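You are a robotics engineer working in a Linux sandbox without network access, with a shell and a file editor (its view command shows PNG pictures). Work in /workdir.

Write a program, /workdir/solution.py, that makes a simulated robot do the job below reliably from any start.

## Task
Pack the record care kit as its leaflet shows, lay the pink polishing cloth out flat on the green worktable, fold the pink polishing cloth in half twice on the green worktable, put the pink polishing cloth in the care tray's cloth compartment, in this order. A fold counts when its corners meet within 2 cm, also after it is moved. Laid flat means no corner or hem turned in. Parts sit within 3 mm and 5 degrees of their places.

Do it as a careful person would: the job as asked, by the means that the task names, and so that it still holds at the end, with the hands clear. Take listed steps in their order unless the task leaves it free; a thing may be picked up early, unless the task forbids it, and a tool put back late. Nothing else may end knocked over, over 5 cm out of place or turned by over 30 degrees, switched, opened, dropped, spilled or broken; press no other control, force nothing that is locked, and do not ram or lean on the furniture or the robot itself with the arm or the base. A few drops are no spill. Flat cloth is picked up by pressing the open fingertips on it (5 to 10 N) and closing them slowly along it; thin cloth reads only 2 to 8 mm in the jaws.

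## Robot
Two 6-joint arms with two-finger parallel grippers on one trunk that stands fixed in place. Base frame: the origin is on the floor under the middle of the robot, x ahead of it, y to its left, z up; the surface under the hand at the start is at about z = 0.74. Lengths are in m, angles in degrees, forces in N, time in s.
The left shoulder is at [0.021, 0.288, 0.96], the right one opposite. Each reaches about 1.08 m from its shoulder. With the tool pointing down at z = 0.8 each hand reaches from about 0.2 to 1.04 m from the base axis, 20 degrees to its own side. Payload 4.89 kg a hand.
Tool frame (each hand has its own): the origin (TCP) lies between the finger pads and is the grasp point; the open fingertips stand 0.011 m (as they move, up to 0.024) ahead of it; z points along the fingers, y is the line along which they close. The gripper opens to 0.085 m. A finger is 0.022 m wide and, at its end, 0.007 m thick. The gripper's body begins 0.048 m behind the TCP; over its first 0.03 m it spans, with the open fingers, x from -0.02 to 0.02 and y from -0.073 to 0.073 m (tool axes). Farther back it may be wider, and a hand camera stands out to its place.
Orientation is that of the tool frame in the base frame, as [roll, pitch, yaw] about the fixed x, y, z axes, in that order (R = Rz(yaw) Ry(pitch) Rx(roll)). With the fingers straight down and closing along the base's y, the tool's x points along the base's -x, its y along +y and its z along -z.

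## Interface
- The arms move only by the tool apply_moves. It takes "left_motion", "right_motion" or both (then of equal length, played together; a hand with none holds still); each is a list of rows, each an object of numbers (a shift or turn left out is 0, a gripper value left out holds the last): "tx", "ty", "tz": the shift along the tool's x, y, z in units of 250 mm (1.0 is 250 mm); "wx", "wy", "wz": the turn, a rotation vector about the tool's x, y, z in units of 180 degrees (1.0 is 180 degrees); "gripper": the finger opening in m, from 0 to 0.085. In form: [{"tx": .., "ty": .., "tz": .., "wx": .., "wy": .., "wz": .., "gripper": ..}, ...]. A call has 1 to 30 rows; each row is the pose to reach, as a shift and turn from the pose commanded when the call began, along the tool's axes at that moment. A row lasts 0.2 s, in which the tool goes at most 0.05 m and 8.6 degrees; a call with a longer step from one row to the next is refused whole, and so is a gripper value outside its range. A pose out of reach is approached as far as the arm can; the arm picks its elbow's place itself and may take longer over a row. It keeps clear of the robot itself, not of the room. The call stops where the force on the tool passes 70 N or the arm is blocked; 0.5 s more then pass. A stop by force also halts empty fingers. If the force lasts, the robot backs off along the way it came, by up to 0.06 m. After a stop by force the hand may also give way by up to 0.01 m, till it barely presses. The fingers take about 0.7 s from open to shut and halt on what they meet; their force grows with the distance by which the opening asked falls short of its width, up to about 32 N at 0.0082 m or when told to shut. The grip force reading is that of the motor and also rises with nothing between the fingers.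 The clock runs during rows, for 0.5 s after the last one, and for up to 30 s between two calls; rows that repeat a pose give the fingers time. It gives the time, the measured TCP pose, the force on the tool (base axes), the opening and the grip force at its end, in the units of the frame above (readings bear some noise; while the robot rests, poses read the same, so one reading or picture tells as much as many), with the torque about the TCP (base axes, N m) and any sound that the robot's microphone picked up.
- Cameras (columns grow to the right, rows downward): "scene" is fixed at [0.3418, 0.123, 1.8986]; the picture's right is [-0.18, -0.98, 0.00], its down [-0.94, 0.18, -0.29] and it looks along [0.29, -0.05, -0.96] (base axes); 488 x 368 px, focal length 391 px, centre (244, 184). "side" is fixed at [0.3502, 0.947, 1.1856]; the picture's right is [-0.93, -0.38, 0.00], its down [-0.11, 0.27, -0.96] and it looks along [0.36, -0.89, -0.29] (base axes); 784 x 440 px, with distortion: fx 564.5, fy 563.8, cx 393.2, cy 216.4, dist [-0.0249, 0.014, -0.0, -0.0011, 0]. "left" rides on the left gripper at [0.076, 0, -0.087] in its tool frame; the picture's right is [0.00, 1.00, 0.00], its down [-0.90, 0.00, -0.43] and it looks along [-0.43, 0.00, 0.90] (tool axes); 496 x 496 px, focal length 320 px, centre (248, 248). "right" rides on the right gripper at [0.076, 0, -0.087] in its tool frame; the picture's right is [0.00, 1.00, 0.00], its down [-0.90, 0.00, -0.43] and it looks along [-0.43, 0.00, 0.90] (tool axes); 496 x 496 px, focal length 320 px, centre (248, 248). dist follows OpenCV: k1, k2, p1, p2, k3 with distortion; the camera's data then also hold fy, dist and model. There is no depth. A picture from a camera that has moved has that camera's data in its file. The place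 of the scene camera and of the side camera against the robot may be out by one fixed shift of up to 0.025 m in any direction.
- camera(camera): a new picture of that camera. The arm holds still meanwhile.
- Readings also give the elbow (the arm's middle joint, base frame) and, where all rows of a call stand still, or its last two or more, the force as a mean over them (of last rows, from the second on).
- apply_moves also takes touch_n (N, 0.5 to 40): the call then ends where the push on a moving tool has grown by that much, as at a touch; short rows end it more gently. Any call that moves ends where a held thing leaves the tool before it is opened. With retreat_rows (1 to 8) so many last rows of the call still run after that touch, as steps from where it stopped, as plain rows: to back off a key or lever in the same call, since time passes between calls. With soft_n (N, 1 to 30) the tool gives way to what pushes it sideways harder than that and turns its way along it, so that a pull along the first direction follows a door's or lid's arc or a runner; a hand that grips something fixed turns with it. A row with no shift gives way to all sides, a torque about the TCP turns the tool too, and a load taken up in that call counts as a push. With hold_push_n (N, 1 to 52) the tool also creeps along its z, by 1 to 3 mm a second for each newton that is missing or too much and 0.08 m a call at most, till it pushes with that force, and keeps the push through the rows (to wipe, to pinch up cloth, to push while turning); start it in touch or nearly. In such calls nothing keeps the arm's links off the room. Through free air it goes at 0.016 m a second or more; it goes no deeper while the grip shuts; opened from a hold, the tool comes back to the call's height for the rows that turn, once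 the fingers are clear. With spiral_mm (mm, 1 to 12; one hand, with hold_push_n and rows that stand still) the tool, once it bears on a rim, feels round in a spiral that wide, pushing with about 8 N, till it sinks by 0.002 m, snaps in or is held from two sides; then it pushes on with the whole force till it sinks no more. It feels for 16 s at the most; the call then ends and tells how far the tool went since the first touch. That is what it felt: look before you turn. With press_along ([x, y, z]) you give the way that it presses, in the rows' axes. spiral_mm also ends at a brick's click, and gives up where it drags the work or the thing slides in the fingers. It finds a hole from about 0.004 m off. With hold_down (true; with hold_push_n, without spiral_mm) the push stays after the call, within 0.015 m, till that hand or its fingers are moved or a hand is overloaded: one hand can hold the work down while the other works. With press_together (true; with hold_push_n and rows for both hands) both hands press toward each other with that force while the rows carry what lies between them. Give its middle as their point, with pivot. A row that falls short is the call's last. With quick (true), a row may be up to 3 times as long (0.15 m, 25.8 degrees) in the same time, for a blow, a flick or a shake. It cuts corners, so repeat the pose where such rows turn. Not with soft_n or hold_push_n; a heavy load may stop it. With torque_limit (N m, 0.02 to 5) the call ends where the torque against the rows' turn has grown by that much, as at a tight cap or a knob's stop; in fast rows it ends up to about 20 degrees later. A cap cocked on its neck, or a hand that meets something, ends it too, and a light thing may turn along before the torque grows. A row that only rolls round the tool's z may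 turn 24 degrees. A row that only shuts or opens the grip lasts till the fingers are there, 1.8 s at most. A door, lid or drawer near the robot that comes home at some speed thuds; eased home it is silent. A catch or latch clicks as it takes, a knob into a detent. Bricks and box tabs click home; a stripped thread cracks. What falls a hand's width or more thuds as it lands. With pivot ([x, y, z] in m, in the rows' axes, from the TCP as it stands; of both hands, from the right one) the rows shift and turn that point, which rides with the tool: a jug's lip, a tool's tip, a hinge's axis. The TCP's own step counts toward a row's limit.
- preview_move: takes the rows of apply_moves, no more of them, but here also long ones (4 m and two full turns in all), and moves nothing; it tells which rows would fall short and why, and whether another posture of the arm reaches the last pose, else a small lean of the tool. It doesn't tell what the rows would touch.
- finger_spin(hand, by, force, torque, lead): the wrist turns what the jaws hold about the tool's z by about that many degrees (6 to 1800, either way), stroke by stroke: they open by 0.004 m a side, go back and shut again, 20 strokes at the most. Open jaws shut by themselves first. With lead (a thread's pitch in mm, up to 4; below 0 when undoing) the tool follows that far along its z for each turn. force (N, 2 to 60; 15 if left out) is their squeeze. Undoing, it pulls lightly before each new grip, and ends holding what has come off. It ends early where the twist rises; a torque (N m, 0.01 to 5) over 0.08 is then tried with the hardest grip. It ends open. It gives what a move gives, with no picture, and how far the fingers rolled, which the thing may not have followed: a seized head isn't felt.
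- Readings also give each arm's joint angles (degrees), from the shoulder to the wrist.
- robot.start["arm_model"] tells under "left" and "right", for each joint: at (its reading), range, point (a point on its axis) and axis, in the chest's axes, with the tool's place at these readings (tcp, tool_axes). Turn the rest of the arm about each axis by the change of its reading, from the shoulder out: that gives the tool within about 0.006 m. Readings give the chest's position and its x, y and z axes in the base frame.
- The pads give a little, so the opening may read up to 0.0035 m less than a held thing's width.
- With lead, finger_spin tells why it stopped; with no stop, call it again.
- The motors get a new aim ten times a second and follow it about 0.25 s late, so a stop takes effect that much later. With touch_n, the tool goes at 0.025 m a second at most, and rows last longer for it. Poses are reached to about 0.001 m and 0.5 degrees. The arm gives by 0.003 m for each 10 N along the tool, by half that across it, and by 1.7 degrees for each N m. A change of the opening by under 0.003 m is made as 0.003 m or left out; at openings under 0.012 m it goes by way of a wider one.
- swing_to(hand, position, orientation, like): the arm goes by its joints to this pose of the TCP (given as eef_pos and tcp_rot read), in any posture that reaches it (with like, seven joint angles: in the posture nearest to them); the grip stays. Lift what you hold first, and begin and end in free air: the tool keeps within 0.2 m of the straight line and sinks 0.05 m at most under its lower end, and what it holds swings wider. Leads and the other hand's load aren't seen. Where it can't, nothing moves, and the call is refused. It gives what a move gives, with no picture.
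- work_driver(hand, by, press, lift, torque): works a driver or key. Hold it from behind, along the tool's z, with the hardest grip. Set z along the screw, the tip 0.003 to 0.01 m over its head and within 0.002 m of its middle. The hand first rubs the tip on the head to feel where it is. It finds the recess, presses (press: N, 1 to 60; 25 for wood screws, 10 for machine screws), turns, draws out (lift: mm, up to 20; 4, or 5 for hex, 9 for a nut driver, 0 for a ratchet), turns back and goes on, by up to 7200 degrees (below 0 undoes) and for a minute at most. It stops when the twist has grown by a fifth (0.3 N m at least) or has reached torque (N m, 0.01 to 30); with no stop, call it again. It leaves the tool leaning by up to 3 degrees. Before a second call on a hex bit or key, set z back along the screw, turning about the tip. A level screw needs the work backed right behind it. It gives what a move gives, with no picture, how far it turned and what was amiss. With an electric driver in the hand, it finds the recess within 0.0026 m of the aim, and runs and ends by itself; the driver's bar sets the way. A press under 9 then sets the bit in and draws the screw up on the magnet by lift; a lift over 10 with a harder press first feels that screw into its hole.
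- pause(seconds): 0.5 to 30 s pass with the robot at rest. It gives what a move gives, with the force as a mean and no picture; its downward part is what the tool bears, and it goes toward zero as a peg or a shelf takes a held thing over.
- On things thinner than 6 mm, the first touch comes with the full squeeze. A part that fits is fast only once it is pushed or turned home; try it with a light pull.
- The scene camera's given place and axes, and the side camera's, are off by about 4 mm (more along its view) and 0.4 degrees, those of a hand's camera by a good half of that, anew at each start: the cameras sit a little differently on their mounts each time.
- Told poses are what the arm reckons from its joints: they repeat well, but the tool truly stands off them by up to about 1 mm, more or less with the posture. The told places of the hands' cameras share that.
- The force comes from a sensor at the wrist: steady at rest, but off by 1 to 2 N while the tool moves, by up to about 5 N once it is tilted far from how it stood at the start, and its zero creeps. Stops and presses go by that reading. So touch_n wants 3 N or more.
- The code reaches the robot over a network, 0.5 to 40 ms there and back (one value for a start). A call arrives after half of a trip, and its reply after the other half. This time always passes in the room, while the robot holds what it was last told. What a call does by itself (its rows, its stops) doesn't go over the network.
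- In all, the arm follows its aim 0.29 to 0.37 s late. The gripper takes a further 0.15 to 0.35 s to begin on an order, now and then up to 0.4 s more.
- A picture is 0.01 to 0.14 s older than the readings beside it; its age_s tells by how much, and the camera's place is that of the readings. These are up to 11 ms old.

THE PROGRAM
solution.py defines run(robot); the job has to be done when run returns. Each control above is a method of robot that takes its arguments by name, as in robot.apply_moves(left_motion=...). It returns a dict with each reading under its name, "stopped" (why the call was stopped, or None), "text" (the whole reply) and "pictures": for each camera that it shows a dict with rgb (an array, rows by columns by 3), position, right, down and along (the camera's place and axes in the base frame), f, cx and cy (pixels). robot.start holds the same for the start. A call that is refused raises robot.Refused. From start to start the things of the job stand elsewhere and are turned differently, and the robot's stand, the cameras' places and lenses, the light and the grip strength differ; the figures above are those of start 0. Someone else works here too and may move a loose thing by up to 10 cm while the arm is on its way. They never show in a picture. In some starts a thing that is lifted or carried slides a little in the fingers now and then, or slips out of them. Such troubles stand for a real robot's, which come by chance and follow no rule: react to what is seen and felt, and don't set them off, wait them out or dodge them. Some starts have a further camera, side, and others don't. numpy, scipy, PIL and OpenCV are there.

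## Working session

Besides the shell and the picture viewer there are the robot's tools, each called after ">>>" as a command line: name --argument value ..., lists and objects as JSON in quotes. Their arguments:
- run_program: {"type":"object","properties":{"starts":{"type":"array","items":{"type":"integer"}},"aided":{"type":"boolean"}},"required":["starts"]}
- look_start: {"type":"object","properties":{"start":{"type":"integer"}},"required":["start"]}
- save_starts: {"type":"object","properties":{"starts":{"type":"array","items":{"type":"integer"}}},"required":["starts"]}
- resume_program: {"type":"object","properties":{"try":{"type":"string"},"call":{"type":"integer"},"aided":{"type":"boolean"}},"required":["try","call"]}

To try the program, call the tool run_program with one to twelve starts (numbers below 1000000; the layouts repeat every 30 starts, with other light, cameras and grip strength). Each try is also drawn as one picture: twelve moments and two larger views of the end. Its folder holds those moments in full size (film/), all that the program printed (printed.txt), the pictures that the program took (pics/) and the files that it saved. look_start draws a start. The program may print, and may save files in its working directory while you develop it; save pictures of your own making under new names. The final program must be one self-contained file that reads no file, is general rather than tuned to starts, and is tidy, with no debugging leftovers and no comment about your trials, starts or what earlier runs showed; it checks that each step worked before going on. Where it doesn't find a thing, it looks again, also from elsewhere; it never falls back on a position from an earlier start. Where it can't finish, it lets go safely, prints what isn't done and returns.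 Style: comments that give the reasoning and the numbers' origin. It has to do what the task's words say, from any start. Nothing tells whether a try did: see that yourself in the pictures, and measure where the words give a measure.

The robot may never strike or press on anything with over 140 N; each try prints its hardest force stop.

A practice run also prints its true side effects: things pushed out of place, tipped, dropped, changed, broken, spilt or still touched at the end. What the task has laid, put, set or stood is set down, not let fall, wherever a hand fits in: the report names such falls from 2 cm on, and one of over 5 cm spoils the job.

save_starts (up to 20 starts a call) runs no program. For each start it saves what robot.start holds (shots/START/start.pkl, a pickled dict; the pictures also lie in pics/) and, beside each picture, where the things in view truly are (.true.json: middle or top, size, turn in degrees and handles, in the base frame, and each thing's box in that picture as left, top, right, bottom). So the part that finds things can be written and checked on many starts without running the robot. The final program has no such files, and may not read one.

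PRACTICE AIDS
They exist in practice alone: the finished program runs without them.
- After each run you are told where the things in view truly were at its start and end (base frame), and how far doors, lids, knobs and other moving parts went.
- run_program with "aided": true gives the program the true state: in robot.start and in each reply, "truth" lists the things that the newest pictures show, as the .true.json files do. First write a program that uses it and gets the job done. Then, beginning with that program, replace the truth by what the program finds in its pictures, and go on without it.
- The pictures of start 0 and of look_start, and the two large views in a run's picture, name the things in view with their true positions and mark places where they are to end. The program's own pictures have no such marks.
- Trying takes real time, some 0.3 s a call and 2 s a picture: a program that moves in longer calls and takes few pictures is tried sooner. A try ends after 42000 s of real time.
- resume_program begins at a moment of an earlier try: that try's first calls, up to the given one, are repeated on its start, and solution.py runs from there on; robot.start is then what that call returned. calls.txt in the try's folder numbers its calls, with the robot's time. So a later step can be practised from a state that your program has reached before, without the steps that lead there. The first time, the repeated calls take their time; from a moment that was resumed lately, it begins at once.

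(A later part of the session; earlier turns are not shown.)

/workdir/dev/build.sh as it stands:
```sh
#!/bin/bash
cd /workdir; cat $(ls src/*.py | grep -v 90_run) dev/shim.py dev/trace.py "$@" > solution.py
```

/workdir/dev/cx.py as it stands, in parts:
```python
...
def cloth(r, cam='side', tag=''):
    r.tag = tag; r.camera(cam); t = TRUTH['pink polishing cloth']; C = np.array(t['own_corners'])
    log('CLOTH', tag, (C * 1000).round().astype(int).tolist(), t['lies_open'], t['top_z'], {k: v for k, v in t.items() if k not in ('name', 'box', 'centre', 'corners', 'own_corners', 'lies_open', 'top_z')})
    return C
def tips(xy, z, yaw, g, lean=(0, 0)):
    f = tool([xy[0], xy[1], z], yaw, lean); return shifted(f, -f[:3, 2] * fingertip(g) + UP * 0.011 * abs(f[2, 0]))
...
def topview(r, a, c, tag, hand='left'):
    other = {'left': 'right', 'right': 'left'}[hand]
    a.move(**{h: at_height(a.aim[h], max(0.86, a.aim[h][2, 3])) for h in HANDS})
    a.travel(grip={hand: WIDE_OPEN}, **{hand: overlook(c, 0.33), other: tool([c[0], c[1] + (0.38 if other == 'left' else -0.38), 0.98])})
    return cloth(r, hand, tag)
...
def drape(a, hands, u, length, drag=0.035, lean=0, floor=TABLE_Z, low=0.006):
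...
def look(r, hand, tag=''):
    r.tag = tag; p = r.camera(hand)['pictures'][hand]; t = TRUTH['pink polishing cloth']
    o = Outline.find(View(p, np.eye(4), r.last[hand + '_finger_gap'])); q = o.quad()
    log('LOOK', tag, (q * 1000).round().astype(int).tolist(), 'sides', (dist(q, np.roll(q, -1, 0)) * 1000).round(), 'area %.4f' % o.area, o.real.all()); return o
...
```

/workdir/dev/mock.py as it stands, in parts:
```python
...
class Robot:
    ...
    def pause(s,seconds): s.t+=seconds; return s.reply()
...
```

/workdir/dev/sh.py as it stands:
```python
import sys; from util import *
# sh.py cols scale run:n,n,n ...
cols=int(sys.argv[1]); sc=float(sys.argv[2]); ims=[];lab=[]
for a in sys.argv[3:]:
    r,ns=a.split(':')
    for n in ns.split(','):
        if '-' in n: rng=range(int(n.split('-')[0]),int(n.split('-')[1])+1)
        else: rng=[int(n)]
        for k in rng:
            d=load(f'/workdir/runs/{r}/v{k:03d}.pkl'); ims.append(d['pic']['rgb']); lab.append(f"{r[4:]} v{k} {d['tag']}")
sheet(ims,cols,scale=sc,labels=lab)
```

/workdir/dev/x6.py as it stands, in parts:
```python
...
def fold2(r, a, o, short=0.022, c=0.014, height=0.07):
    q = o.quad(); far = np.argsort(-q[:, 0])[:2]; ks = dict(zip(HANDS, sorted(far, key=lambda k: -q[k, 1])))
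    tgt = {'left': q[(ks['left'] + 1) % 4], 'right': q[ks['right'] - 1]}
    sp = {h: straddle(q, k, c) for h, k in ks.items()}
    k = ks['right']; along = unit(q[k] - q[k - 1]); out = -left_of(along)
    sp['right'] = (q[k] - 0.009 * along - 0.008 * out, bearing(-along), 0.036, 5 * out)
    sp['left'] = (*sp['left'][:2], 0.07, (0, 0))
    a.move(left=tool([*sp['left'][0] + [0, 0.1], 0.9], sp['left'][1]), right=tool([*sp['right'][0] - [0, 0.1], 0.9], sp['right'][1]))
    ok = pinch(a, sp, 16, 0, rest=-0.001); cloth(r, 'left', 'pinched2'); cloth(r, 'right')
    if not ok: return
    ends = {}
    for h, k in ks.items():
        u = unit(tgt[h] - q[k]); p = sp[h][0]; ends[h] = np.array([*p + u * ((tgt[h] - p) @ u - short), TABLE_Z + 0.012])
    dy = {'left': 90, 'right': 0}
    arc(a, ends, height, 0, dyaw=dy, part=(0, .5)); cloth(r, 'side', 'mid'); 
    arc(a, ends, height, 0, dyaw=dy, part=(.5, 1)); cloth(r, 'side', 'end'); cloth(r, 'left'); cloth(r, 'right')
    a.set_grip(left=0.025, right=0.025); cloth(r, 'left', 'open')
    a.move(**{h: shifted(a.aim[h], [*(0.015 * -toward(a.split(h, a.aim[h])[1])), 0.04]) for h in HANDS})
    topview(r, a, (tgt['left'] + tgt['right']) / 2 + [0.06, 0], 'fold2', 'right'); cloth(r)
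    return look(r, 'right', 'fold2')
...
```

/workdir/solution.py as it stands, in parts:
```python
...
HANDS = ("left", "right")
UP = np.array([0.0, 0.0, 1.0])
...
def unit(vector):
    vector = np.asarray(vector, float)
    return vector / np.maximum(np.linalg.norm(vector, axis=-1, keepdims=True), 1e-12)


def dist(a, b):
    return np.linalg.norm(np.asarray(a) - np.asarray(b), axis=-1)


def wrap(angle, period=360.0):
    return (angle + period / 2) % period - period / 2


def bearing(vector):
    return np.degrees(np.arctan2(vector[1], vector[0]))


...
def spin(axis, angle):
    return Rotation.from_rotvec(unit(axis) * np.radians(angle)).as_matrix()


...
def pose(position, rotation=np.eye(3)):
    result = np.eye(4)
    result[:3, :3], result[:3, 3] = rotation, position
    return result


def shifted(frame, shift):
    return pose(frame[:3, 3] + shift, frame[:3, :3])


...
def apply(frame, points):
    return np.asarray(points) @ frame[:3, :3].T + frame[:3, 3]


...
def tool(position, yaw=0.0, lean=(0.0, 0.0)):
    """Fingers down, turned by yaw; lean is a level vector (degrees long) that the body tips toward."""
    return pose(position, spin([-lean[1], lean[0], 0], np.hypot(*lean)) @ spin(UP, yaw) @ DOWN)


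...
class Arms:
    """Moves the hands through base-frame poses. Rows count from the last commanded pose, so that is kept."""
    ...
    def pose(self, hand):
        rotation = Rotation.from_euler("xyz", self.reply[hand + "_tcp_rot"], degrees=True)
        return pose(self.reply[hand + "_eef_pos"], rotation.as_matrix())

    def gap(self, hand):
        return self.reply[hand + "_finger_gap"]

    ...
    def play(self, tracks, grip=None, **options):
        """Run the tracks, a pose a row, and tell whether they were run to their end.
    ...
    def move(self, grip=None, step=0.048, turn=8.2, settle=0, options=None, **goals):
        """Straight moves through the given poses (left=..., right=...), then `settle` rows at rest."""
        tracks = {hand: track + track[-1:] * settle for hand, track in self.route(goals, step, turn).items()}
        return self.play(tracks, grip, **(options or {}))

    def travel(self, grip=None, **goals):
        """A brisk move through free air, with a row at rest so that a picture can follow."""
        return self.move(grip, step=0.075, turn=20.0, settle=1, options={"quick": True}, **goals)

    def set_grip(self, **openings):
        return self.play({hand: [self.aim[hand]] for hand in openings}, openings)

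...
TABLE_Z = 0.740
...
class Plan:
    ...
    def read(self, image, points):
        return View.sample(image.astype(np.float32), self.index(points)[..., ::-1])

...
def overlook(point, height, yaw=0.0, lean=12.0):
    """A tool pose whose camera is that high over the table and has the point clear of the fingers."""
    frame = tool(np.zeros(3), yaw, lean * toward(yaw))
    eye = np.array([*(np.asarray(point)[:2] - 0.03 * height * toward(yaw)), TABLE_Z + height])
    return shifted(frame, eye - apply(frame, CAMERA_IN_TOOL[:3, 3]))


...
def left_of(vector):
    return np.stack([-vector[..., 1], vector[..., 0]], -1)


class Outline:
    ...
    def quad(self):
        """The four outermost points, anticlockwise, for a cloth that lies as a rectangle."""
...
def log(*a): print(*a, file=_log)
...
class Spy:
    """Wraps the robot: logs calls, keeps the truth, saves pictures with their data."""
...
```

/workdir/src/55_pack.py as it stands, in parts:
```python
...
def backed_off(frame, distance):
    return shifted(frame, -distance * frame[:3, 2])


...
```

View /tmp/m.png

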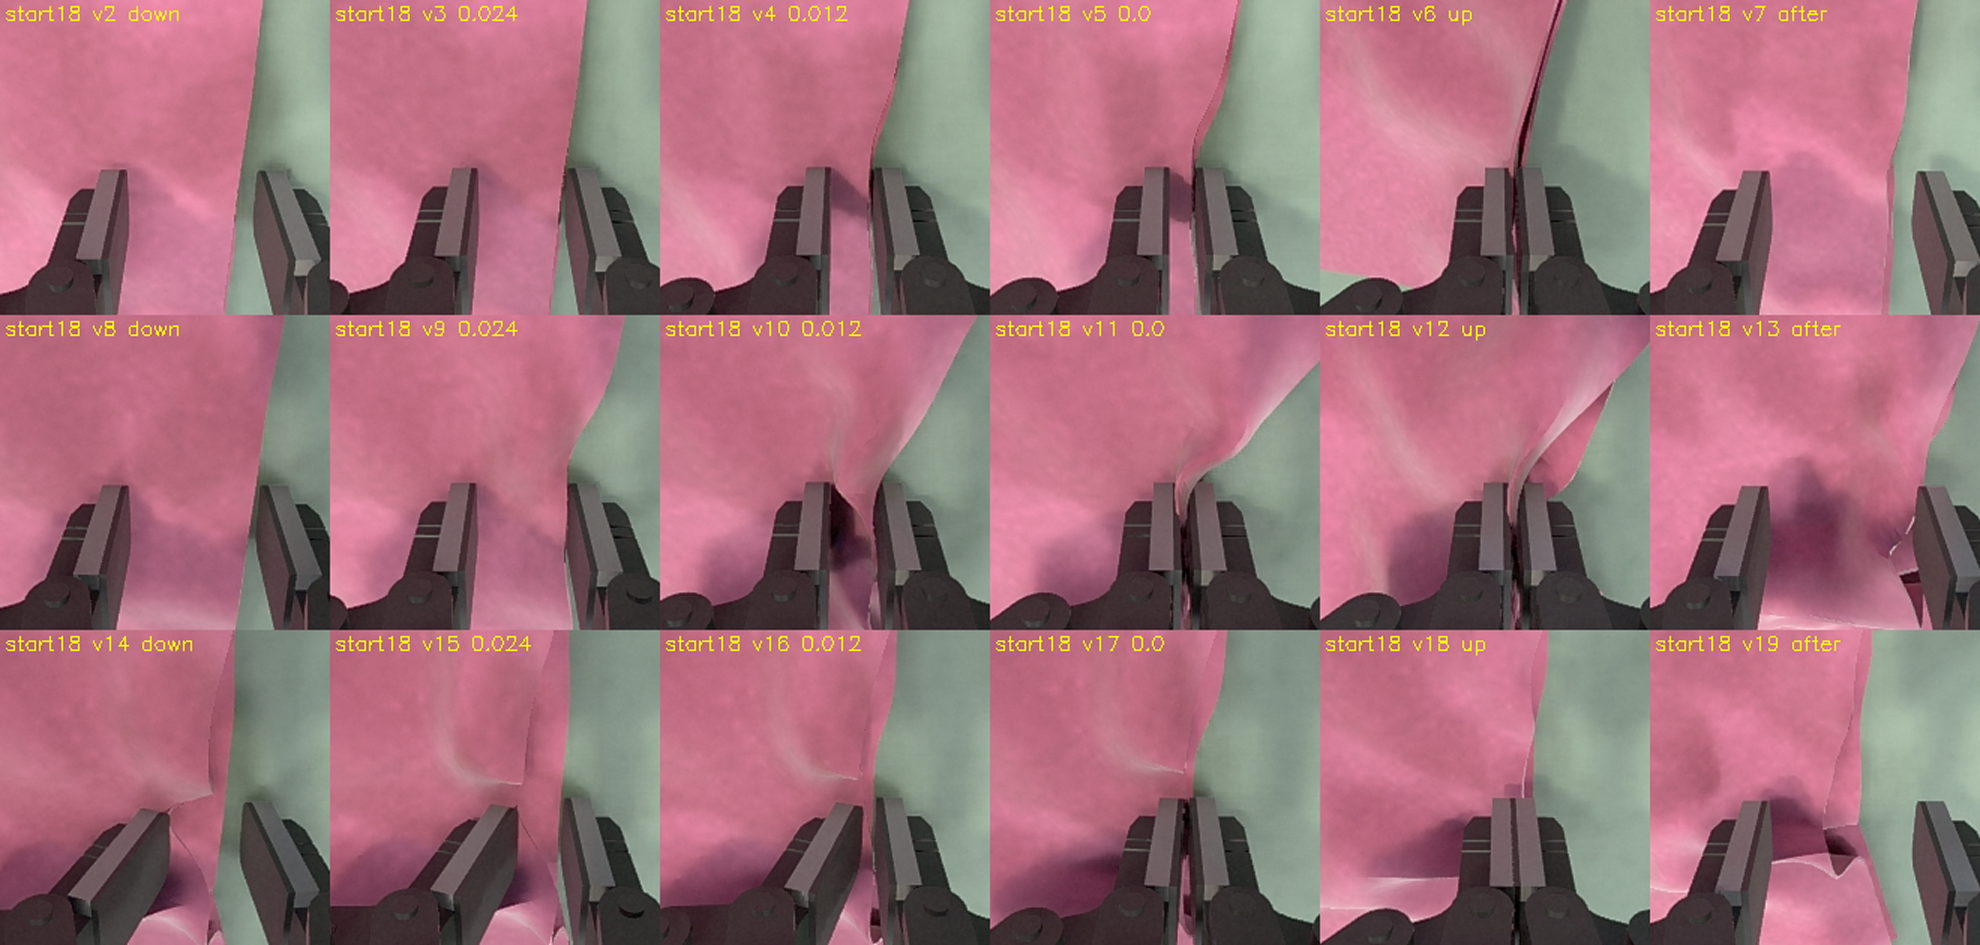

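```bash
cd /workdir && cat > dev/x10.py <<'EOF'
def edge_point(o, c, u):
    d = o.points - c; m = (abs(d @ left_of(u)) < 0.011) & (d @ u > 0)
    return c + u * (d[m] @ u).max()
def about_tip(P, R, shift=(0, 0, 0)):
    t = apply(P, [0, 0, 0.024]); return pose(t + shift, R) @ pose(-t) @ P
def scoop5(r, a, h, edge, out, depth=0.03, outside=0.006, roll=10, force=10, yaw=None, z=TABLE_Z):
    g = depth + outside; inner = edge - out * depth
    if yaw is None: yaw = wrap(bearing(out) + 90, 180)
    at = lambda dz: tips(inner + out * g / 2, z + dz + (g / 2 + 0.004) * np.sin(np.radians(roll)), yaw, g, roll * out)
    ok = a.move(grip={h: g}, **{h: [shifted(at(0.08), [*out * 0.04, 0]), at(0.03)]}); ok = ok and a.play({h: [at(dz) for dz in (0.015, 0.005, -0.001, -0.001)]})
    gs = [None] * 3 + [float(v) for v in np.arange(g - 0.012, 0.0119, -0.012)] + [0.0]
    a.play({h: [a.aim[h]] * len(gs)}, {h: gs}, hold_push_n=force); log('SCOOP', ok, a.gap(h)); cloth(r, h, 'scooped')
    return ok
def fold2m(r, a, o):
    q = o.quad(); k = np.argmax(dist(q, np.roll(q, -1, 0))); along = unit(q[(k + 1) % 4] - q[k] + q[(k + 2) % 4] - q[(k + 3) % 4]); along *= np.sign(along[0]); out = left_of(along); c = q.mean(0)
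    el, er = edge_point(o, c, out), edge_point(o, c, -out); log(el, er)
    a.travel(left=tool([*(el + 0.15 * out), 0.9], 15), right=tool([*(er - 0.05 * out), 0.9], 15))
    scoop5(r, a, 'right', er, -out)
    a.move(right=about_tip(a.aim['right'], spin([*along, 0], 20), [0, 0, 0.004])); log('gap', a.gap('right'))
    scoop5(r, a, 'left', el, out)
    P = dict(a.aim); m = {h: apply(P[h], [0, 0, 0.024]) for h in HANDS}; log('sep', dist(*m.values()))
    G = {'left': lambda s: about_tip(P['left'], spin([*along, 0], -12 * min(1, 3 * s)), [*out * 0.006 * s, 0.135 * s]), 'right': lambda s: about_tip(P['right'], spin([*along, 0], -8 * s), [*-out * 0.006 * s, 0.131 * s])}
    log(a.move(step=0.04, **{h: [G[h](s) for s in (0.1, 0.33, 1)] for h in HANDS}), a.gap('left'), a.gap('right')); cloth(r, 'side', 'hanging'); cloth(r, 'left'); cloth(r, 'right')
    ok = drape(a, HANDS, along, 0.115, lean=25, low=0.010); log(ok); cloth(r, 'side', 'laid')
    a.set_grip(left=0.025, right=0.025)
    a.move(**{h: backed_off(a.aim[h], 0.04) for h in HANDS})
    topview(r, a, c + 0.09 * along, 'fold2', 'right'); cloth(r)
    return look(r, 'right', 'fold2')
def run(robot):
    r = Spy(robot); a = Arms(r); r.last = robot.pause(seconds=0.5); o = look(r, 'right'); o = fold2m(r, a, o)
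EOF
dev/build.sh dev/cx.py dev/x10.py && python -m py_compile solution.py && echo ok; grep -n "def backed_off" -A4 src/55_pack.py
```

```text
ok
13:def backed_off(frame, distance):
14-    return shifted(frame, -distance * frame[:3, 2])
15-
16-
17-def lean_of(rotation):
```

>>> resume_program --try "023_start18" --call 36 --aided true

```text
start 18: the program ran to its end; ended at 90 s after 25 calls; force stops 0; side effects: none; picture: runs/029_start18/film.png
truly, at the start (base frame, m): record care tray middle [0.577, -0.2, 0.761], turned -90.0 degrees; blue cleaner bottle middle [0.342, -0.064, 0.796], turned 169.0 degrees; orange cleaner bottle middle [0.43, -0.385, 0.776], turned -93.0 degrees; yellow stylus brush middle [0.456, -0.088, 0.774], turned -86.0 degrees; silver record weight middle [0.357, 0.027, 0.767], turned 42.0 degrees; black stylus scale middle [0.365, -0.433, 0.758], turned -65.0 degrees; walnut record brush middle [0.365, -0.24, 0.765], turned -94.0 degrees; green bubble level middle [0.365, -0.125, 0.76], turned -91.0 degrees; brass spindle adapter middle [0.43, -0.31, 0.765], turned -88.0 degrees; red stylus box middle [0.43, -0.148, 0.762], turned -85.0 degrees; purple stylus gel pot middle [0.433, -0.232, 0.762], turned -95.0 degrees; pink polishing cloth middle [0.684, 0.341, 0.757], its own corners [[0.651, 0.445, 0.741], [0.697, 0.396, 0.748], [0.798, 0.308, 0.741], [0.592, 0.284, 0.741]], 34% lying open; green worktable top [0.62, -0.18, 0.74], turned -90.0 degrees; care tray's cloth compartment top [0.577, -0.079, 0.755], turned -90.0 degrees; beige work board middle [0.505, -0.2, 0.744], turned -90.0 degrees
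truly, at the end (base frame, m): record care tray middle [0.577, -0.2, 0.761], turned -90.0 degrees; blue cleaner bottle middle [0.342, -0.064, 0.796], turned 169.0 degrees; orange cleaner bottle middle [0.43, -0.385, 0.776], turned -93.0 degrees; yellow stylus brush middle [0.456, -0.088, 0.774], turned -86.0 degrees; silver record weight middle [0.357, 0.027, 0.767], turned 42.0 degrees; black stylus scale middle [0.365, -0.433, 0.758], turned -65.0 degrees; walnut record brush middle [0.365, -0.24, 0.765], turned -94.0 degrees; green bubble level middle [0.365, -0.125, 0.76], turned -91.0 degrees; brass spindle adapter middle [0.43, -0.31, 0.765], turned -88.0 degrees; red stylus box middle [0.43, -0.148, 0.762], turned -85.0 degrees; purple stylus gel pot middle [0.433, -0.232, 0.762], turned -95.0 degrees; pink polishing cloth middle [0.636, 0.23, 0.745], its own corners [[0.604, 0.283, 0.741], [0.589, 0.269, 0.741], [0.531, 0.255, 0.742], [0.554, 0.275, 0.741]], 32% lying open; green worktable top [0.62, -0.18, 0.74], turned -90.0 degrees; care tray's cloth compartment top [0.577, -0.079, 0.755], turned -90.0 degrees; care kit leaflet middle [1.008, 0.253, 0.975], turned -91.0 degrees; beige work board middle [0.505, -0.2, 0.744], turned -90.0 degrees
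```

```bash
cd /workdir && grep -E "CLOTH|SCOOP|LOOK|^sep|^gap|^True|^False" runs/029_start18/log.txt | cut -c1-200; cd dev; python sh.py 4 0.7 029_start18:2-9
```

```text
LOOK  [[666, 171], [632, 291], [379, 212], [415, 104]] sides [125. 265. 115. 259.] area 0.0332 True
SCOOP True 0.002
CLOTH scooped [[632, 289, 741], [623, 292, 741], [384, 214, 744], [400, 224, 741]] 0.5 0.756 {}
gap 0.002
SCOOP True 0.0065
CLOTH scooped [[632, 289, 741], [623, 291, 741], [384, 214, 744], [401, 225, 741]] 0.5 0.756 {}
sep 0.10198517245774325
True 0.002 0.002
CLOTH hanging [[538, 255, 774], [525, 242, 766], [453, 217, 761], [464, 234, 789]] 0.23 0.884 {}
CLOTH  [[529, 251, 774], [516, 238, 768], [453, 217, 761], [464, 234, 789]] 0.21 0.885 {}
CLOTH  [[522, 248, 775], [511, 235, 770], [453, 217, 761], [464, 235, 789]] 0.21 0.885 {}
False
CLOTH laid [[604, 282, 741], [589, 268, 741], [531, 255, 742], [555, 274, 741]] 0.32 0.771 {}
CLOTH fold2 [[604, 283, 741], [589, 269, 741], [531, 255, 742], [554, 275, 741]] 0.32 0.767 {}
CLOTH  [[604, 283, 741], [589, 269, 741], [531, 255, 742], [554, 275, 741]] 0.32 0.767 {}
LOOK fold2 [[721, 182], [693, 308], [529, 255], [563, 148]] sides [129. 173. 113. 161.] area 0.0216 True
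```

View /tmp/m.png

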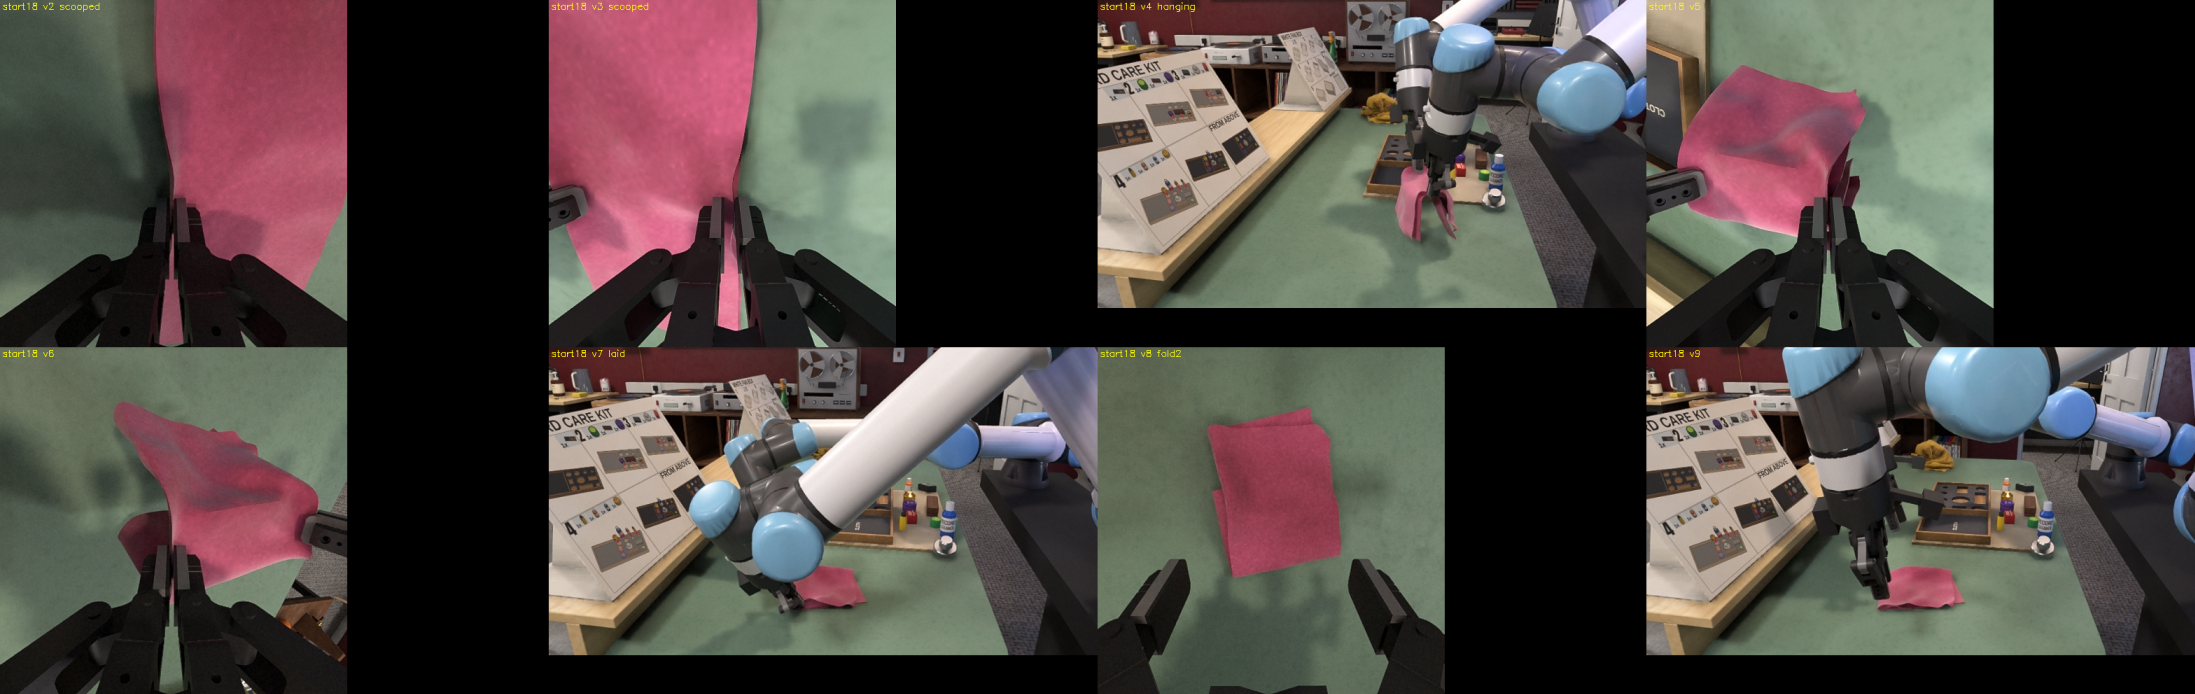

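```bash
cd /workdir && cat > dev/x11.py <<'EOF'
def rect(o):
    q = o.quad(); k = np.argmax(dist(q, np.roll(q, -1, 0))); along = unit(q[(k + 1) % 4] - q[k] - q[(k + 2) % 4] + q[(k + 3) % 4]); return q.mean(0), along * np.sign(along[0]), q
def over(a, h, end, height, turn, n=12, part=(0, 1), P=[]):
    if part[0] == 0: P[:] = [a.aim[h]]
    t0 = apply(P[0], [0, 0, 0.024]); u = unit((end - t0)[:2]); tr = []
    for s in np.arange(int(n * part[0]) + 1, int(n * part[1]) + 1) / n:
        tr.append(about_tip(P[0], spin([-u[1], u[0], 0], turn * s), (end - t0) * (1 - np.cos(np.pi * s)) / 2 + UP * height * np.sin(np.pi * s)))
    return a.move(**{h: tr})
def fold2v(r, a, o, short=0.010, height=0.08, turn=45):
    c, along, q = rect(o); e, t = edge_point(o, c, along), edge_point(o, c, -along); log(e, t)
    a.travel(left=overlook(c + [0, 0.22], 0.3, -90), right=tool([*(e + 0.03 * along), 0.9], bearing(along) - 90))
    scoop5(r, a, 'right', e, along, yaw=bearing(along) - 90)
    end = np.array([*(t + short * along), TABLE_Z + 0.010])
    over(a, 'right', end, height, turn, part=(0, .5)); cloth(r, 'side', 'mid'); cloth(r, 'left'); log('gap', a.gap('right'))
    over(a, 'right', end, height, turn, part=(.5, 1)); cloth(r, 'side', 'end'); cloth(r, 'right')
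    a.set_grip(right=0.025); a.move(right=backed_off(a.aim['right'], 0.04))
    topview(r, a, c - 0.06 * along, 'fold2', 'right'); cloth(r)
    return look(r, 'right', 'fold2')
def run(robot):
    r = Spy(robot); a = Arms(r); r.last = robot.pause(seconds=0.5); o = look(r, 'right'); o = fold2v(r, a, o)
EOF
dev/build.sh dev/cx.py dev/x10.py dev/x11.py && python -m py_compile solution.py && echo ok
```

```text
ok
```

>>> resume_program --try "023_start18" --call 36 --aided true

```text
start 18: the program ran to its end; ended at 69 s after 19 calls; force stops 0; side effects: none; picture: runs/030_start18/film.png
truly, at the start (base frame, m): record care tray middle [0.577, -0.2, 0.761], turned -90.0 degrees; blue cleaner bottle middle [0.342, -0.064, 0.796], turned 169.0 degrees; orange cleaner bottle middle [0.43, -0.385, 0.776], turned -93.0 degrees; yellow stylus brush middle [0.456, -0.088, 0.774], turned -86.0 degrees; silver record weight middle [0.357, 0.027, 0.767], turned 42.0 degrees; black stylus scale middle [0.365, -0.433, 0.758], turned -65.0 degrees; walnut record brush middle [0.365, -0.24, 0.765], turned -94.0 degrees; green bubble level middle [0.365, -0.125, 0.76], turned -91.0 degrees; brass spindle adapter middle [0.43, -0.31, 0.765], turned -88.0 degrees; red stylus box middle [0.43, -0.148, 0.762], turned -85.0 degrees; purple stylus gel pot middle [0.433, -0.232, 0.762], turned -95.0 degrees; pink polishing cloth middle [0.684, 0.341, 0.757], its own corners [[0.651, 0.445, 0.741], [0.697, 0.396, 0.748], [0.798, 0.308, 0.741], [0.592, 0.284, 0.741]], 34% lying open; green worktable top [0.62, -0.18, 0.74], turned -90.0 degrees; care tray's cloth compartment top [0.577, -0.079, 0.755], turned -90.0 degrees; beige work board middle [0.505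, -0.2, 0.744], turned -90.0 degrees
truly, at the end (base frame, m): record care tray middle [0.577, -0.2, 0.761], turned -90.0 degrees; blue cleaner bottle middle [0.342, -0.064, 0.796], turned 169.0 degrees; orange cleaner bottle middle [0.43, -0.385, 0.776], turned -93.0 degrees; yellow stylus brush middle [0.456, -0.088, 0.774], turned -86.0 degrees; silver record weight middle [0.357, 0.027, 0.767], turned 42.0 degrees; black stylus scale middle [0.365, -0.433, 0.758], turned -65.0 degrees; walnut record brush middle [0.365, -0.24, 0.765], turned -94.0 degrees; green bubble level middle [0.365, -0.125, 0.76], turned -91.0 degrees; brass spindle adapter middle [0.43, -0.31, 0.765], turned -88.0 degrees; red stylus box middle [0.43, -0.148, 0.762], turned -85.0 degrees; purple stylus gel pot middle [0.433, -0.232, 0.762], turned -95.0 degrees; pink polishing cloth middle [0.526, 0.201, 0.743], its own corners [[0.633, 0.292, 0.741], [0.623, 0.293, 0.741], [0.384, 0.214, 0.745], [0.4, 0.224, 0.741]], 51% lying open; green worktable top [0.62, -0.18, 0.74], turned -90.0 degrees; care tray's cloth compartment top [0.577, -0.079, 0.755], turned -90.0 degrees; beige work board middle [0.505, -0.2, 0.744], turned -90.0 degrees
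```

```bash
cd /workdir && grep -E "CLOTH|SCOOP|LOOK|^sep|^gap|^True|^False|apply" runs/030_start18/log.txt | cut -c1-200 | head -20; cd dev; python sh.py 4 0.7 030_start18:1-4
```

```text
LOOK  [[666, 171], [632, 291], [379, 212], [415, 104]] sides [125. 265. 115. 259.] area 0.0332 True
 [2] apply 6 {'quick': True} real 7/10 t 56.0 stopped in row 6 (left hand): the arm was blocked (arm near the other arm); the commanded pose is now the measured one ('l', [0.5158, 0.4418, 0.9532], [17
 [3] apply 4  real 6/16 t 57.8  ('r', [0.5439, 0.2999, 0.853], [-170.8, -0.7, 169.6], [1.2, 0.6, -0.4], 0.0367) stops so far: 1
 [4] apply 6 {'hold_push_n': 10} real 8/24 t 60.4  ('r', [0.5433, 0.2967, 0.8316], [-170.7, -0.4, 169.6], [1.1, 0.6, -0.4], 0.0) stops so far: 1
SCOOP False 0.0
CLOTH scooped [[633, 292, 741], [623, 293, 741], [384, 214, 745], [400, 224, 741]] 0.51 0.756 {}
 [6] apply 6  real 7/32 t 62.3  ('r', [0.5259, 0.2071, 0.8829], [166.7, 0.0, 169.7], [-0.8, 0.6, 0.0], 0.0) stops so far: 1
CLOTH mid [[633, 292, 741], [623, 293, 741], [384, 214, 745], [400, 224, 741]] 0.51 0.756 {}
CLOTH  [[633, 292, 741], [623, 293, 741], [384, 214, 745], [400, 224, 741]] 0.51 0.756 {}
gap 0.0
 [9] apply 6  real 9/43 t 64.3  ('r', [0.5083, 0.1184, 0.7695], [144.3, 0.2, 169.5], [0.3, -0.4, 0.7], 0.0) stops so far: 1
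CLOTH end [[633, 292, 741], [623, 293, 741], [384, 214, 745], [400, 224, 741]] 0.51 0.756 {}
CLOTH  [[633, 292, 741], [623, 293, 741], [384, 214, 745], [400, 224, 741]] 0.51 0.756 {}
 [12] apply 1  real 10/56 t 65.7  ('r', [0.5082, 0.1184, 0.7695], [144.3, 0.2, 169.5], [-0.2, -0.6, 0.8], 0.0248) stops so far: 1
 [13] apply 1  real 3/59 t 66.5  ('r', [0.5036, 0.095, 0.8024], [144.2, 0.2, 169.5], [-0.5, 0.0, 0.9], 0.0248) stops so far: 1
 [14] apply 2  real 3/62 t 67.6  ('l', [0.5156, 0.4437, 0.9534], [176.0, -7.3, 121.3], [-0.6, 0.4, 0.4], 0.0248) ('r', [0.5042, 0.0953, 0.8599], [144.3, 0.2, 169.5], [-0.5, -0.7, 0.1], 0.0248) stops s
 [15] apply 5 {'quick': True} real 5/67 t 69.3  ('l', [0.511, 0.5169, 0.9805], [179.9, 0.1, -179.4], [0.0, -0.3, 0.3], 0.0248) ('r', [0.5584, 0.136, 0.9694], [-179.8, -12.1, 179.9], [0.5, 0.3, 0.0], 0
CLOTH fold2 [[633, 292, 741], [623, 293, 741], [384, 214, 745], [400, 224, 741]] 0.51 0.756 {}
CLOTH  [[633, 292, 741], [623, 293, 741], [384, 214, 745], [400, 224, 741]] 0.51 0.756 {}
LOOK fold2 [[664, 171], [623, 292], [379, 214], [415, 107]] sides [127. 256. 113. 257.] area 0.0322 False
```

View /tmp/m.png

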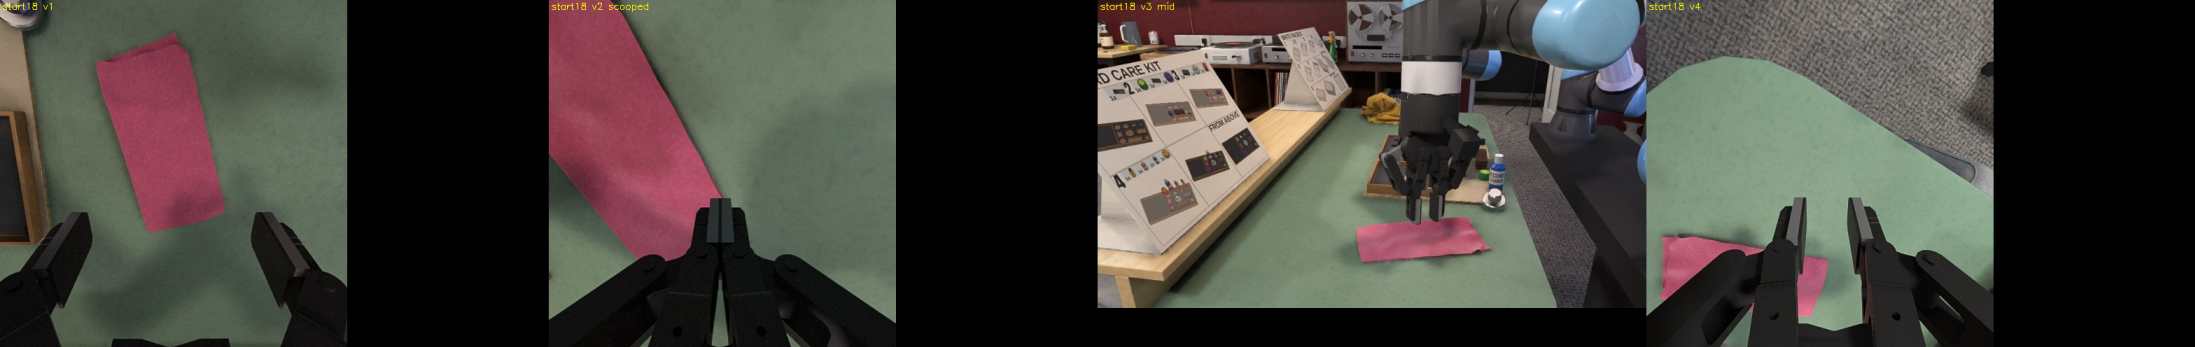

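```bash
cd /workdir && python - <<'EOF'
s=open('dev/x11.py').read()
s=s.replace("a.travel(left=overlook(c + [0, 0.22], 0.3, -90), right=tool([*(e + 0.03 * along), 0.9], bearing(along) - 90))","a.travel(right=tool([0.5, -0.15, 1.0])); a.travel(left=tool([*(e + 0.03 * along), 0.9], bearing(along) + 90))")
s=s.replace("scoop5(r, a, 'right', e, along, yaw=bearing(along) - 90)","scoop5(r, a, 'left', e, along, yaw=bearing(along) + 90)")
s=s.replace("over(a, 'right'","over(a, 'left'").replace("a.gap('right')","a.gap('left')").replace("cloth(r, 'side', 'end'); cloth(r, 'right')","cloth(r, 'side', 'end'); cloth(r, 'left')")
s=s.replace("a.set_grip(right=0.025); a.move(right=backed_off(a.aim['right'], 0.04))","a.set_grip(left=0.025); a.move(left=backed_off(a.aim['left'], 0.04))")
open('dev/x11.py','w').write(s)
EOF
dev/build.sh dev/cx.py dev/x10.py dev/x11.py && python -m py_compile solution.py && echo ok
```

```text
ok
```

>>> resume_program --try "023_start18" --call 36 --aided true

```text
start 18: the program crashed; ended at 86 s after 22 calls; force stops 0; side effects: care cloth is still touched; picture: runs/031_start18/film.png
truly, at the start (base frame, m): record care tray middle [0.577, -0.2, 0.761], turned -90.0 degrees; blue cleaner bottle middle [0.342, -0.064, 0.796], turned 169.0 degrees; orange cleaner bottle middle [0.43, -0.385, 0.776], turned -93.0 degrees; yellow stylus brush middle [0.456, -0.088, 0.774], turned -86.0 degrees; silver record weight middle [0.357, 0.027, 0.767], turned 42.0 degrees; black stylus scale middle [0.365, -0.433, 0.758], turned -65.0 degrees; walnut record brush middle [0.365, -0.24, 0.765], turned -94.0 degrees; green bubble level middle [0.365, -0.125, 0.76], turned -91.0 degrees; brass spindle adapter middle [0.43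, -0.31, 0.765], turned -88.0 degrees; red stylus box middle [0.43, -0.148, 0.762], turned -85.0 degrees; purple stylus gel pot middle [0.433, -0.232, 0.762], turned -95.0 degrees; pink polishing cloth middle [0.684, 0.341, 0.757], its own corners [[0.651, 0.445, 0.741], [0.697, 0.396, 0.748], [0.798, 0.308, 0.741], [0.592, 0.284, 0.741]], 34% lying open; green worktable top [0.62, -0.18, 0.74], turned -90.0 degrees; care tray's cloth compartment top [0.577, -0.079, 0.755], turned -90.0 degrees; beige work board middle [0.505, -0.2, 0.744], turned -90.0 degrees
truly, at the end (base frame, m): record care tray middle [0.577, -0.2, 0.761], turned -90.0 degrees; blue cleaner bottle middle [0.342, -0.064, 0.796], turned 169.0 degrees; orange cleaner bottle middle [0.43, -0.385, 0.776], turned -93.0 degrees; yellow stylus brush middle [0.456, -0.088, 0.774], turned -86.0 degrees; silver record weight middle [0.357, 0.027, 0.767], turned 42.0 degrees; black stylus scale middle [0.365, -0.433, 0.758], turned -65.0 degrees; walnut record brush middle [0.365, -0.24, 0.765], turned -94.0 degrees; green bubble level middle [0.365, -0.125, 0.76], turned -91.0 degrees; brass spindle adapter middle [0.43, -0.31, 0.765], turned -88.0 degrees; red stylus box middle [0.43, -0.148, 0.762], turned -85.0 degrees; purple stylus gel pot middle [0.433, -0.232, 0.762], turned -95.0 degrees; pink polishing cloth middle [0.504, 0.181, 0.752], its own corners [[0.469, 0.114, 0.798], [0.551, 0.278, 0.745], [0.384, 0.22, 0.743], [0.43, 0.164, 0.755]], 38% lying open; green worktable top [0.62, -0.18, 0.74], turned -90.0 degrees; care tray's cloth compartment top [0.577, -0.079, 0.755], turned -90.0 degrees; beige work board middle [0.505, -0.2, 0.744], turned -90.0 degrees
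Traceback (most recent call last):
  File "solution.py", line 1768, in run
    r = Spy(robot); a = Arms(r); r.last = robot.pause(seconds=0.5); o = look(r, 'right'); o = fold2v(r, a, o)
                                                                                              ~~~~~~^^^^^^^^^
  File "solution.py", line 1766, in fold2v
    return look(r, 'right', 'fold2')
  File "solution.py", line 1686, in look
    o = Outline.find(View(p, np.eye(4), r.last[hand + '_finger_gap'])); q = o.quad()
                                                                            ^^^^^^
AttributeError: 'NoneType' object has no attribute 'quad'
```

```bash
cd /workdir && grep -E "CLOTH|SCOOP|LOOK|^sep|^gap|^True|^False|apply" runs/031_start18/log.txt | cut -c1-260 | head -30; cd dev; python sh.py 4 0.7 031_start18:2-8
```

```text
LOOK  [[666, 171], [632, 291], [379, 212], [415, 104]] sides [125. 265. 115. 259.] area 0.0332 True
 [2] apply 6 {'quick': True} real 9/13 t 56.4  ('r', [0.4981, -0.1501, 0.9998], [-180.0, 0.2, 179.8], [-0.4, 0.5, 0.2], 0.0851)
 [3] apply 10 {'quick': True} real 9/22 t 59.0  ('l', [0.5431, 0.3012, 0.8985], [-179.7, 0.2, -10.9], [0.0, 0.5, 0.2], 0.0248)
 [4] apply 4  real 5/27 t 60.5  ('l', [0.536, 0.2637, 0.7953], [170.0, 0.0, -11.0], [0.3, 0.3, 0.0], 0.0356)
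 [5] apply 4  real 9/36 t 62.0  ('l', [0.5365, 0.2637, 0.7669], [170.1, -0.1, -11.0], [-1.3, 0.1, 5.4], 0.0356)
 [6] apply 6 {'hold_push_n': 10} real 92/128 t 69.5  ('l', [0.5368, 0.2636, 0.7656], [169.8, -0.3, -10.9], [0.6, 0.0, 9.2], 0.0032)
SCOOP True 0.0032
CLOTH scooped [[621, 293, 741], [615, 292, 741], [384, 220, 744], [401, 232, 741]] 0.48 0.757 {}
 [8] apply 30  real 13/143 t 71.0  ('l', [0.5314, 0.2379, 0.8229], [-178.3, 0.0, -11.4], [-0.4, 0.7, -0.6], 0.0007)
CLOTH mid [[561, 272, 749], [622, 294, 741], [385, 220, 744], [410, 238, 741]] 0.47 0.812 {}
CLOTH  [[561, 272, 749], [622, 294, 741], [385, 220, 744], [410, 238, 741]] 0.47 0.812 {}
gap 0.0007
 [11] apply 30  real 71/218 t 77.8  ('l', [0.5234, 0.1948, 0.8397], [174.1, -10.0, 109.4], [-0.3, 0.8, 0.4], 0.0007)
 [12] apply 20  real 50/268 t 82.4  ('l', [0.5088, 0.1192, 0.7702], [-145.3, -0.4, -10.9], [-1.2, 1.7, 2.3], 0.0007)
CLOTH end [[488, 100, 769], [556, 281, 742], [385, 220, 744], [427, 163, 754]] 0.38 0.78 {}
CLOTH  [[488, 100, 769], [556, 281, 742], [385, 220, 744], [427, 163, 754]] 0.38 0.78 {}
 [15] apply 1  real 18/290 t 83.8  ('l', [0.5087, 0.1191, 0.7699], [-145.3, -0.4, -10.9], [-1.1, 1.4, 2.5], 0.0252)
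 [16] apply 1  real 10/300 t 84.7  ('l', [0.5056, 0.1033, 0.7921], [-145.3, -0.4, -11.0], [-1.2, 1.5, 0.4], 0.0248)
 [17] apply 2  real 8/308 t 85.5  ('l', [0.5057, 0.1033, 0.7938], [-145.4, -0.4, -10.9], [-1.2, 1.1, -0.1], 0.0248) ('r', [0.4983, -0.1496, 0.9999], [-179.9, 0.2, 179.8], [0.1, 0.0, -0.6], 0.0851)
 [18] apply 12 {'quick': True} real 9/317 t 86.4  ('l', [0.5063, 0.142, 0.8106], [-149.7, -9.3, 3.7], [-0.5, 0.8, 0.4], 0.0248) ('r', [0.4993, -0.1451, 0.9991], [-180.0, -0.3, 179.9], [0.5, -0.1, 0.4], 0.0851)
CLOTH fold2 [[468, 115, 798], [551, 278, 745], [384, 220, 743], [430, 164, 755]] 0.38 0.805 {}
CLOTH  [[469, 114, 798], [551, 278, 745], [384, 220, 743], [430, 164, 755]] 0.38 0.805 {}
```

View /tmp/m.png

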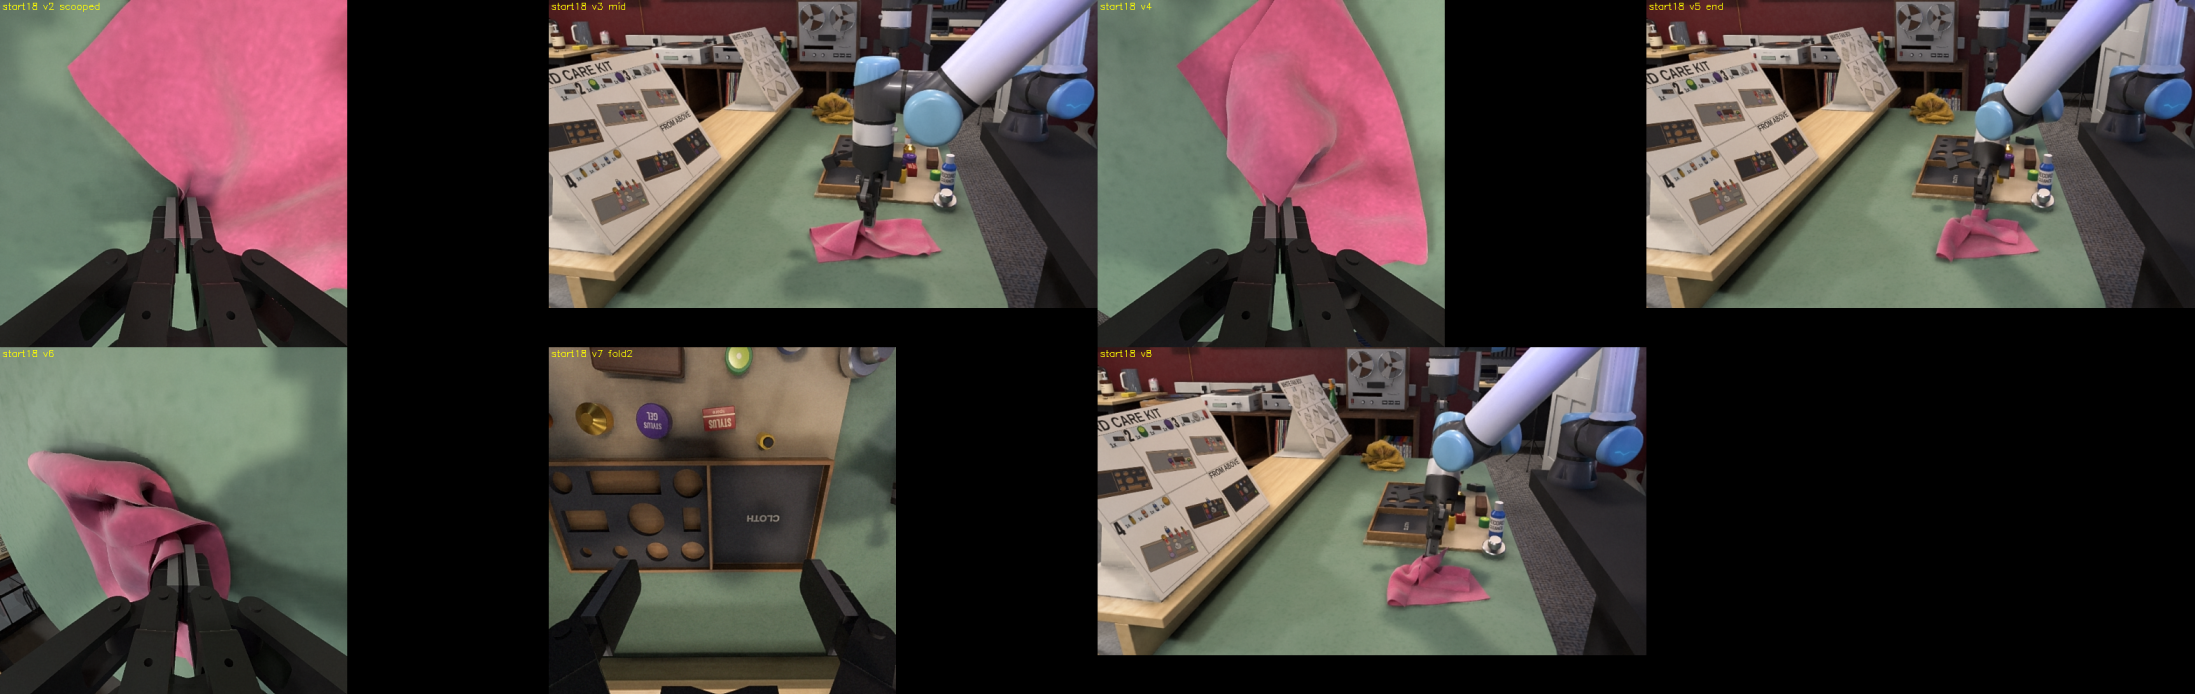

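```bash
cd /workdir && sed -i 's/unit(q\[(k + 1) % 4\] - q\[k\] - q\[(k + 2) % 4\] + q\[(k + 3) % 4\])/unit(q[(k + 1) % 4] - q[k] + q[(k + 2) % 4] - q[(k + 3) % 4])/' dev/x11.py && dev/build.sh dev/cx.py dev/x10.py dev/x11.py && python -m py_compile solution.py && grep -n "def rect" -A1 solution.py
```

```text
1749:def rect(o):
1750-    q = o.quad(); k = np.argmax(dist(q, np.roll(q, -1, 0))); along = unit(q[(k + 1) % 4] - q[k] + q[(k + 2) % 4] - q[(k + 3) % 4]); return q.mean(0), along * np.sign(along[0]), q
```

>>> resume_program --try "023_start18" --call 36 --aided true

```text
start 18: the program ran to its end; ended at 78 s after 21 calls; force stops 0; side effects: none; picture: runs/032_start18/film.png
truly, at the start (base frame, m): record care tray middle [0.577, -0.2, 0.761], turned -90.0 degrees; blue cleaner bottle middle [0.342, -0.064, 0.796], turned 169.0 degrees; orange cleaner bottle middle [0.43, -0.385, 0.776], turned -93.0 degrees; yellow stylus brush middle [0.456, -0.088, 0.774], turned -86.0 degrees; silver record weight middle [0.357, 0.027, 0.767], turned 42.0 degrees; black stylus scale middle [0.365, -0.433, 0.758], turned -65.0 degrees; walnut record brush middle [0.365, -0.24, 0.765], turned -94.0 degrees; green bubble level middle [0.365, -0.125, 0.76], turned -91.0 degrees; brass spindle adapter middle [0.43, -0.31, 0.765], turned -88.0 degrees; red stylus box middle [0.43, -0.148, 0.762], turned -85.0 degrees; purple stylus gel pot middle [0.433, -0.232, 0.762], turned -95.0 degrees; pink polishing cloth middle [0.684, 0.341, 0.757], its own corners [[0.651, 0.445, 0.741], [0.697, 0.396, 0.748], [0.798, 0.308, 0.741], [0.592, 0.284, 0.741]], 34% lying open; green worktable top [0.62, -0.18, 0.74], turned -90.0 degrees; care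 tray's cloth compartment top [0.577, -0.079, 0.755], turned -90.0 degrees; beige work board middle [0.505, -0.2, 0.744], turned -90.0 degrees
truly, at the end (base frame, m): record care tray middle [0.577, -0.2, 0.761], turned -90.0 degrees; blue cleaner bottle middle [0.342, -0.064, 0.796], turned 169.0 degrees; orange cleaner bottle middle [0.43, -0.385, 0.776], turned -93.0 degrees; yellow stylus brush middle [0.456, -0.088, 0.774], turned -86.0 degrees; silver record weight middle [0.357, 0.027, 0.767], turned 42.0 degrees; black stylus scale middle [0.365, -0.433, 0.758], turned -65.0 degrees; green bubble level middle [0.365, -0.125, 0.76], turned -91.0 degrees; brass spindle adapter middle [0.43, -0.31, 0.765], turned -88.0 degrees; purple stylus gel pot middle [0.433, -0.232, 0.762], turned -95.0 degrees; pink polishing cloth middle [0.471, 0.191, 0.749], its own corners [[0.383, 0.215, 0.751], [0.501, 0.275, 0.745], [0.384, 0.215, 0.743], [0.399, 0.229, 0.741]], 31% lying open; green worktable top [0.62, -0.18, 0.74], turned -90.0 degrees; care tray's cloth compartment top [0.577, -0.079, 0.755], turned -90.0 degrees; beige work board middle [0.505, -0.2, 0.744], turned -90.0 degrees
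```

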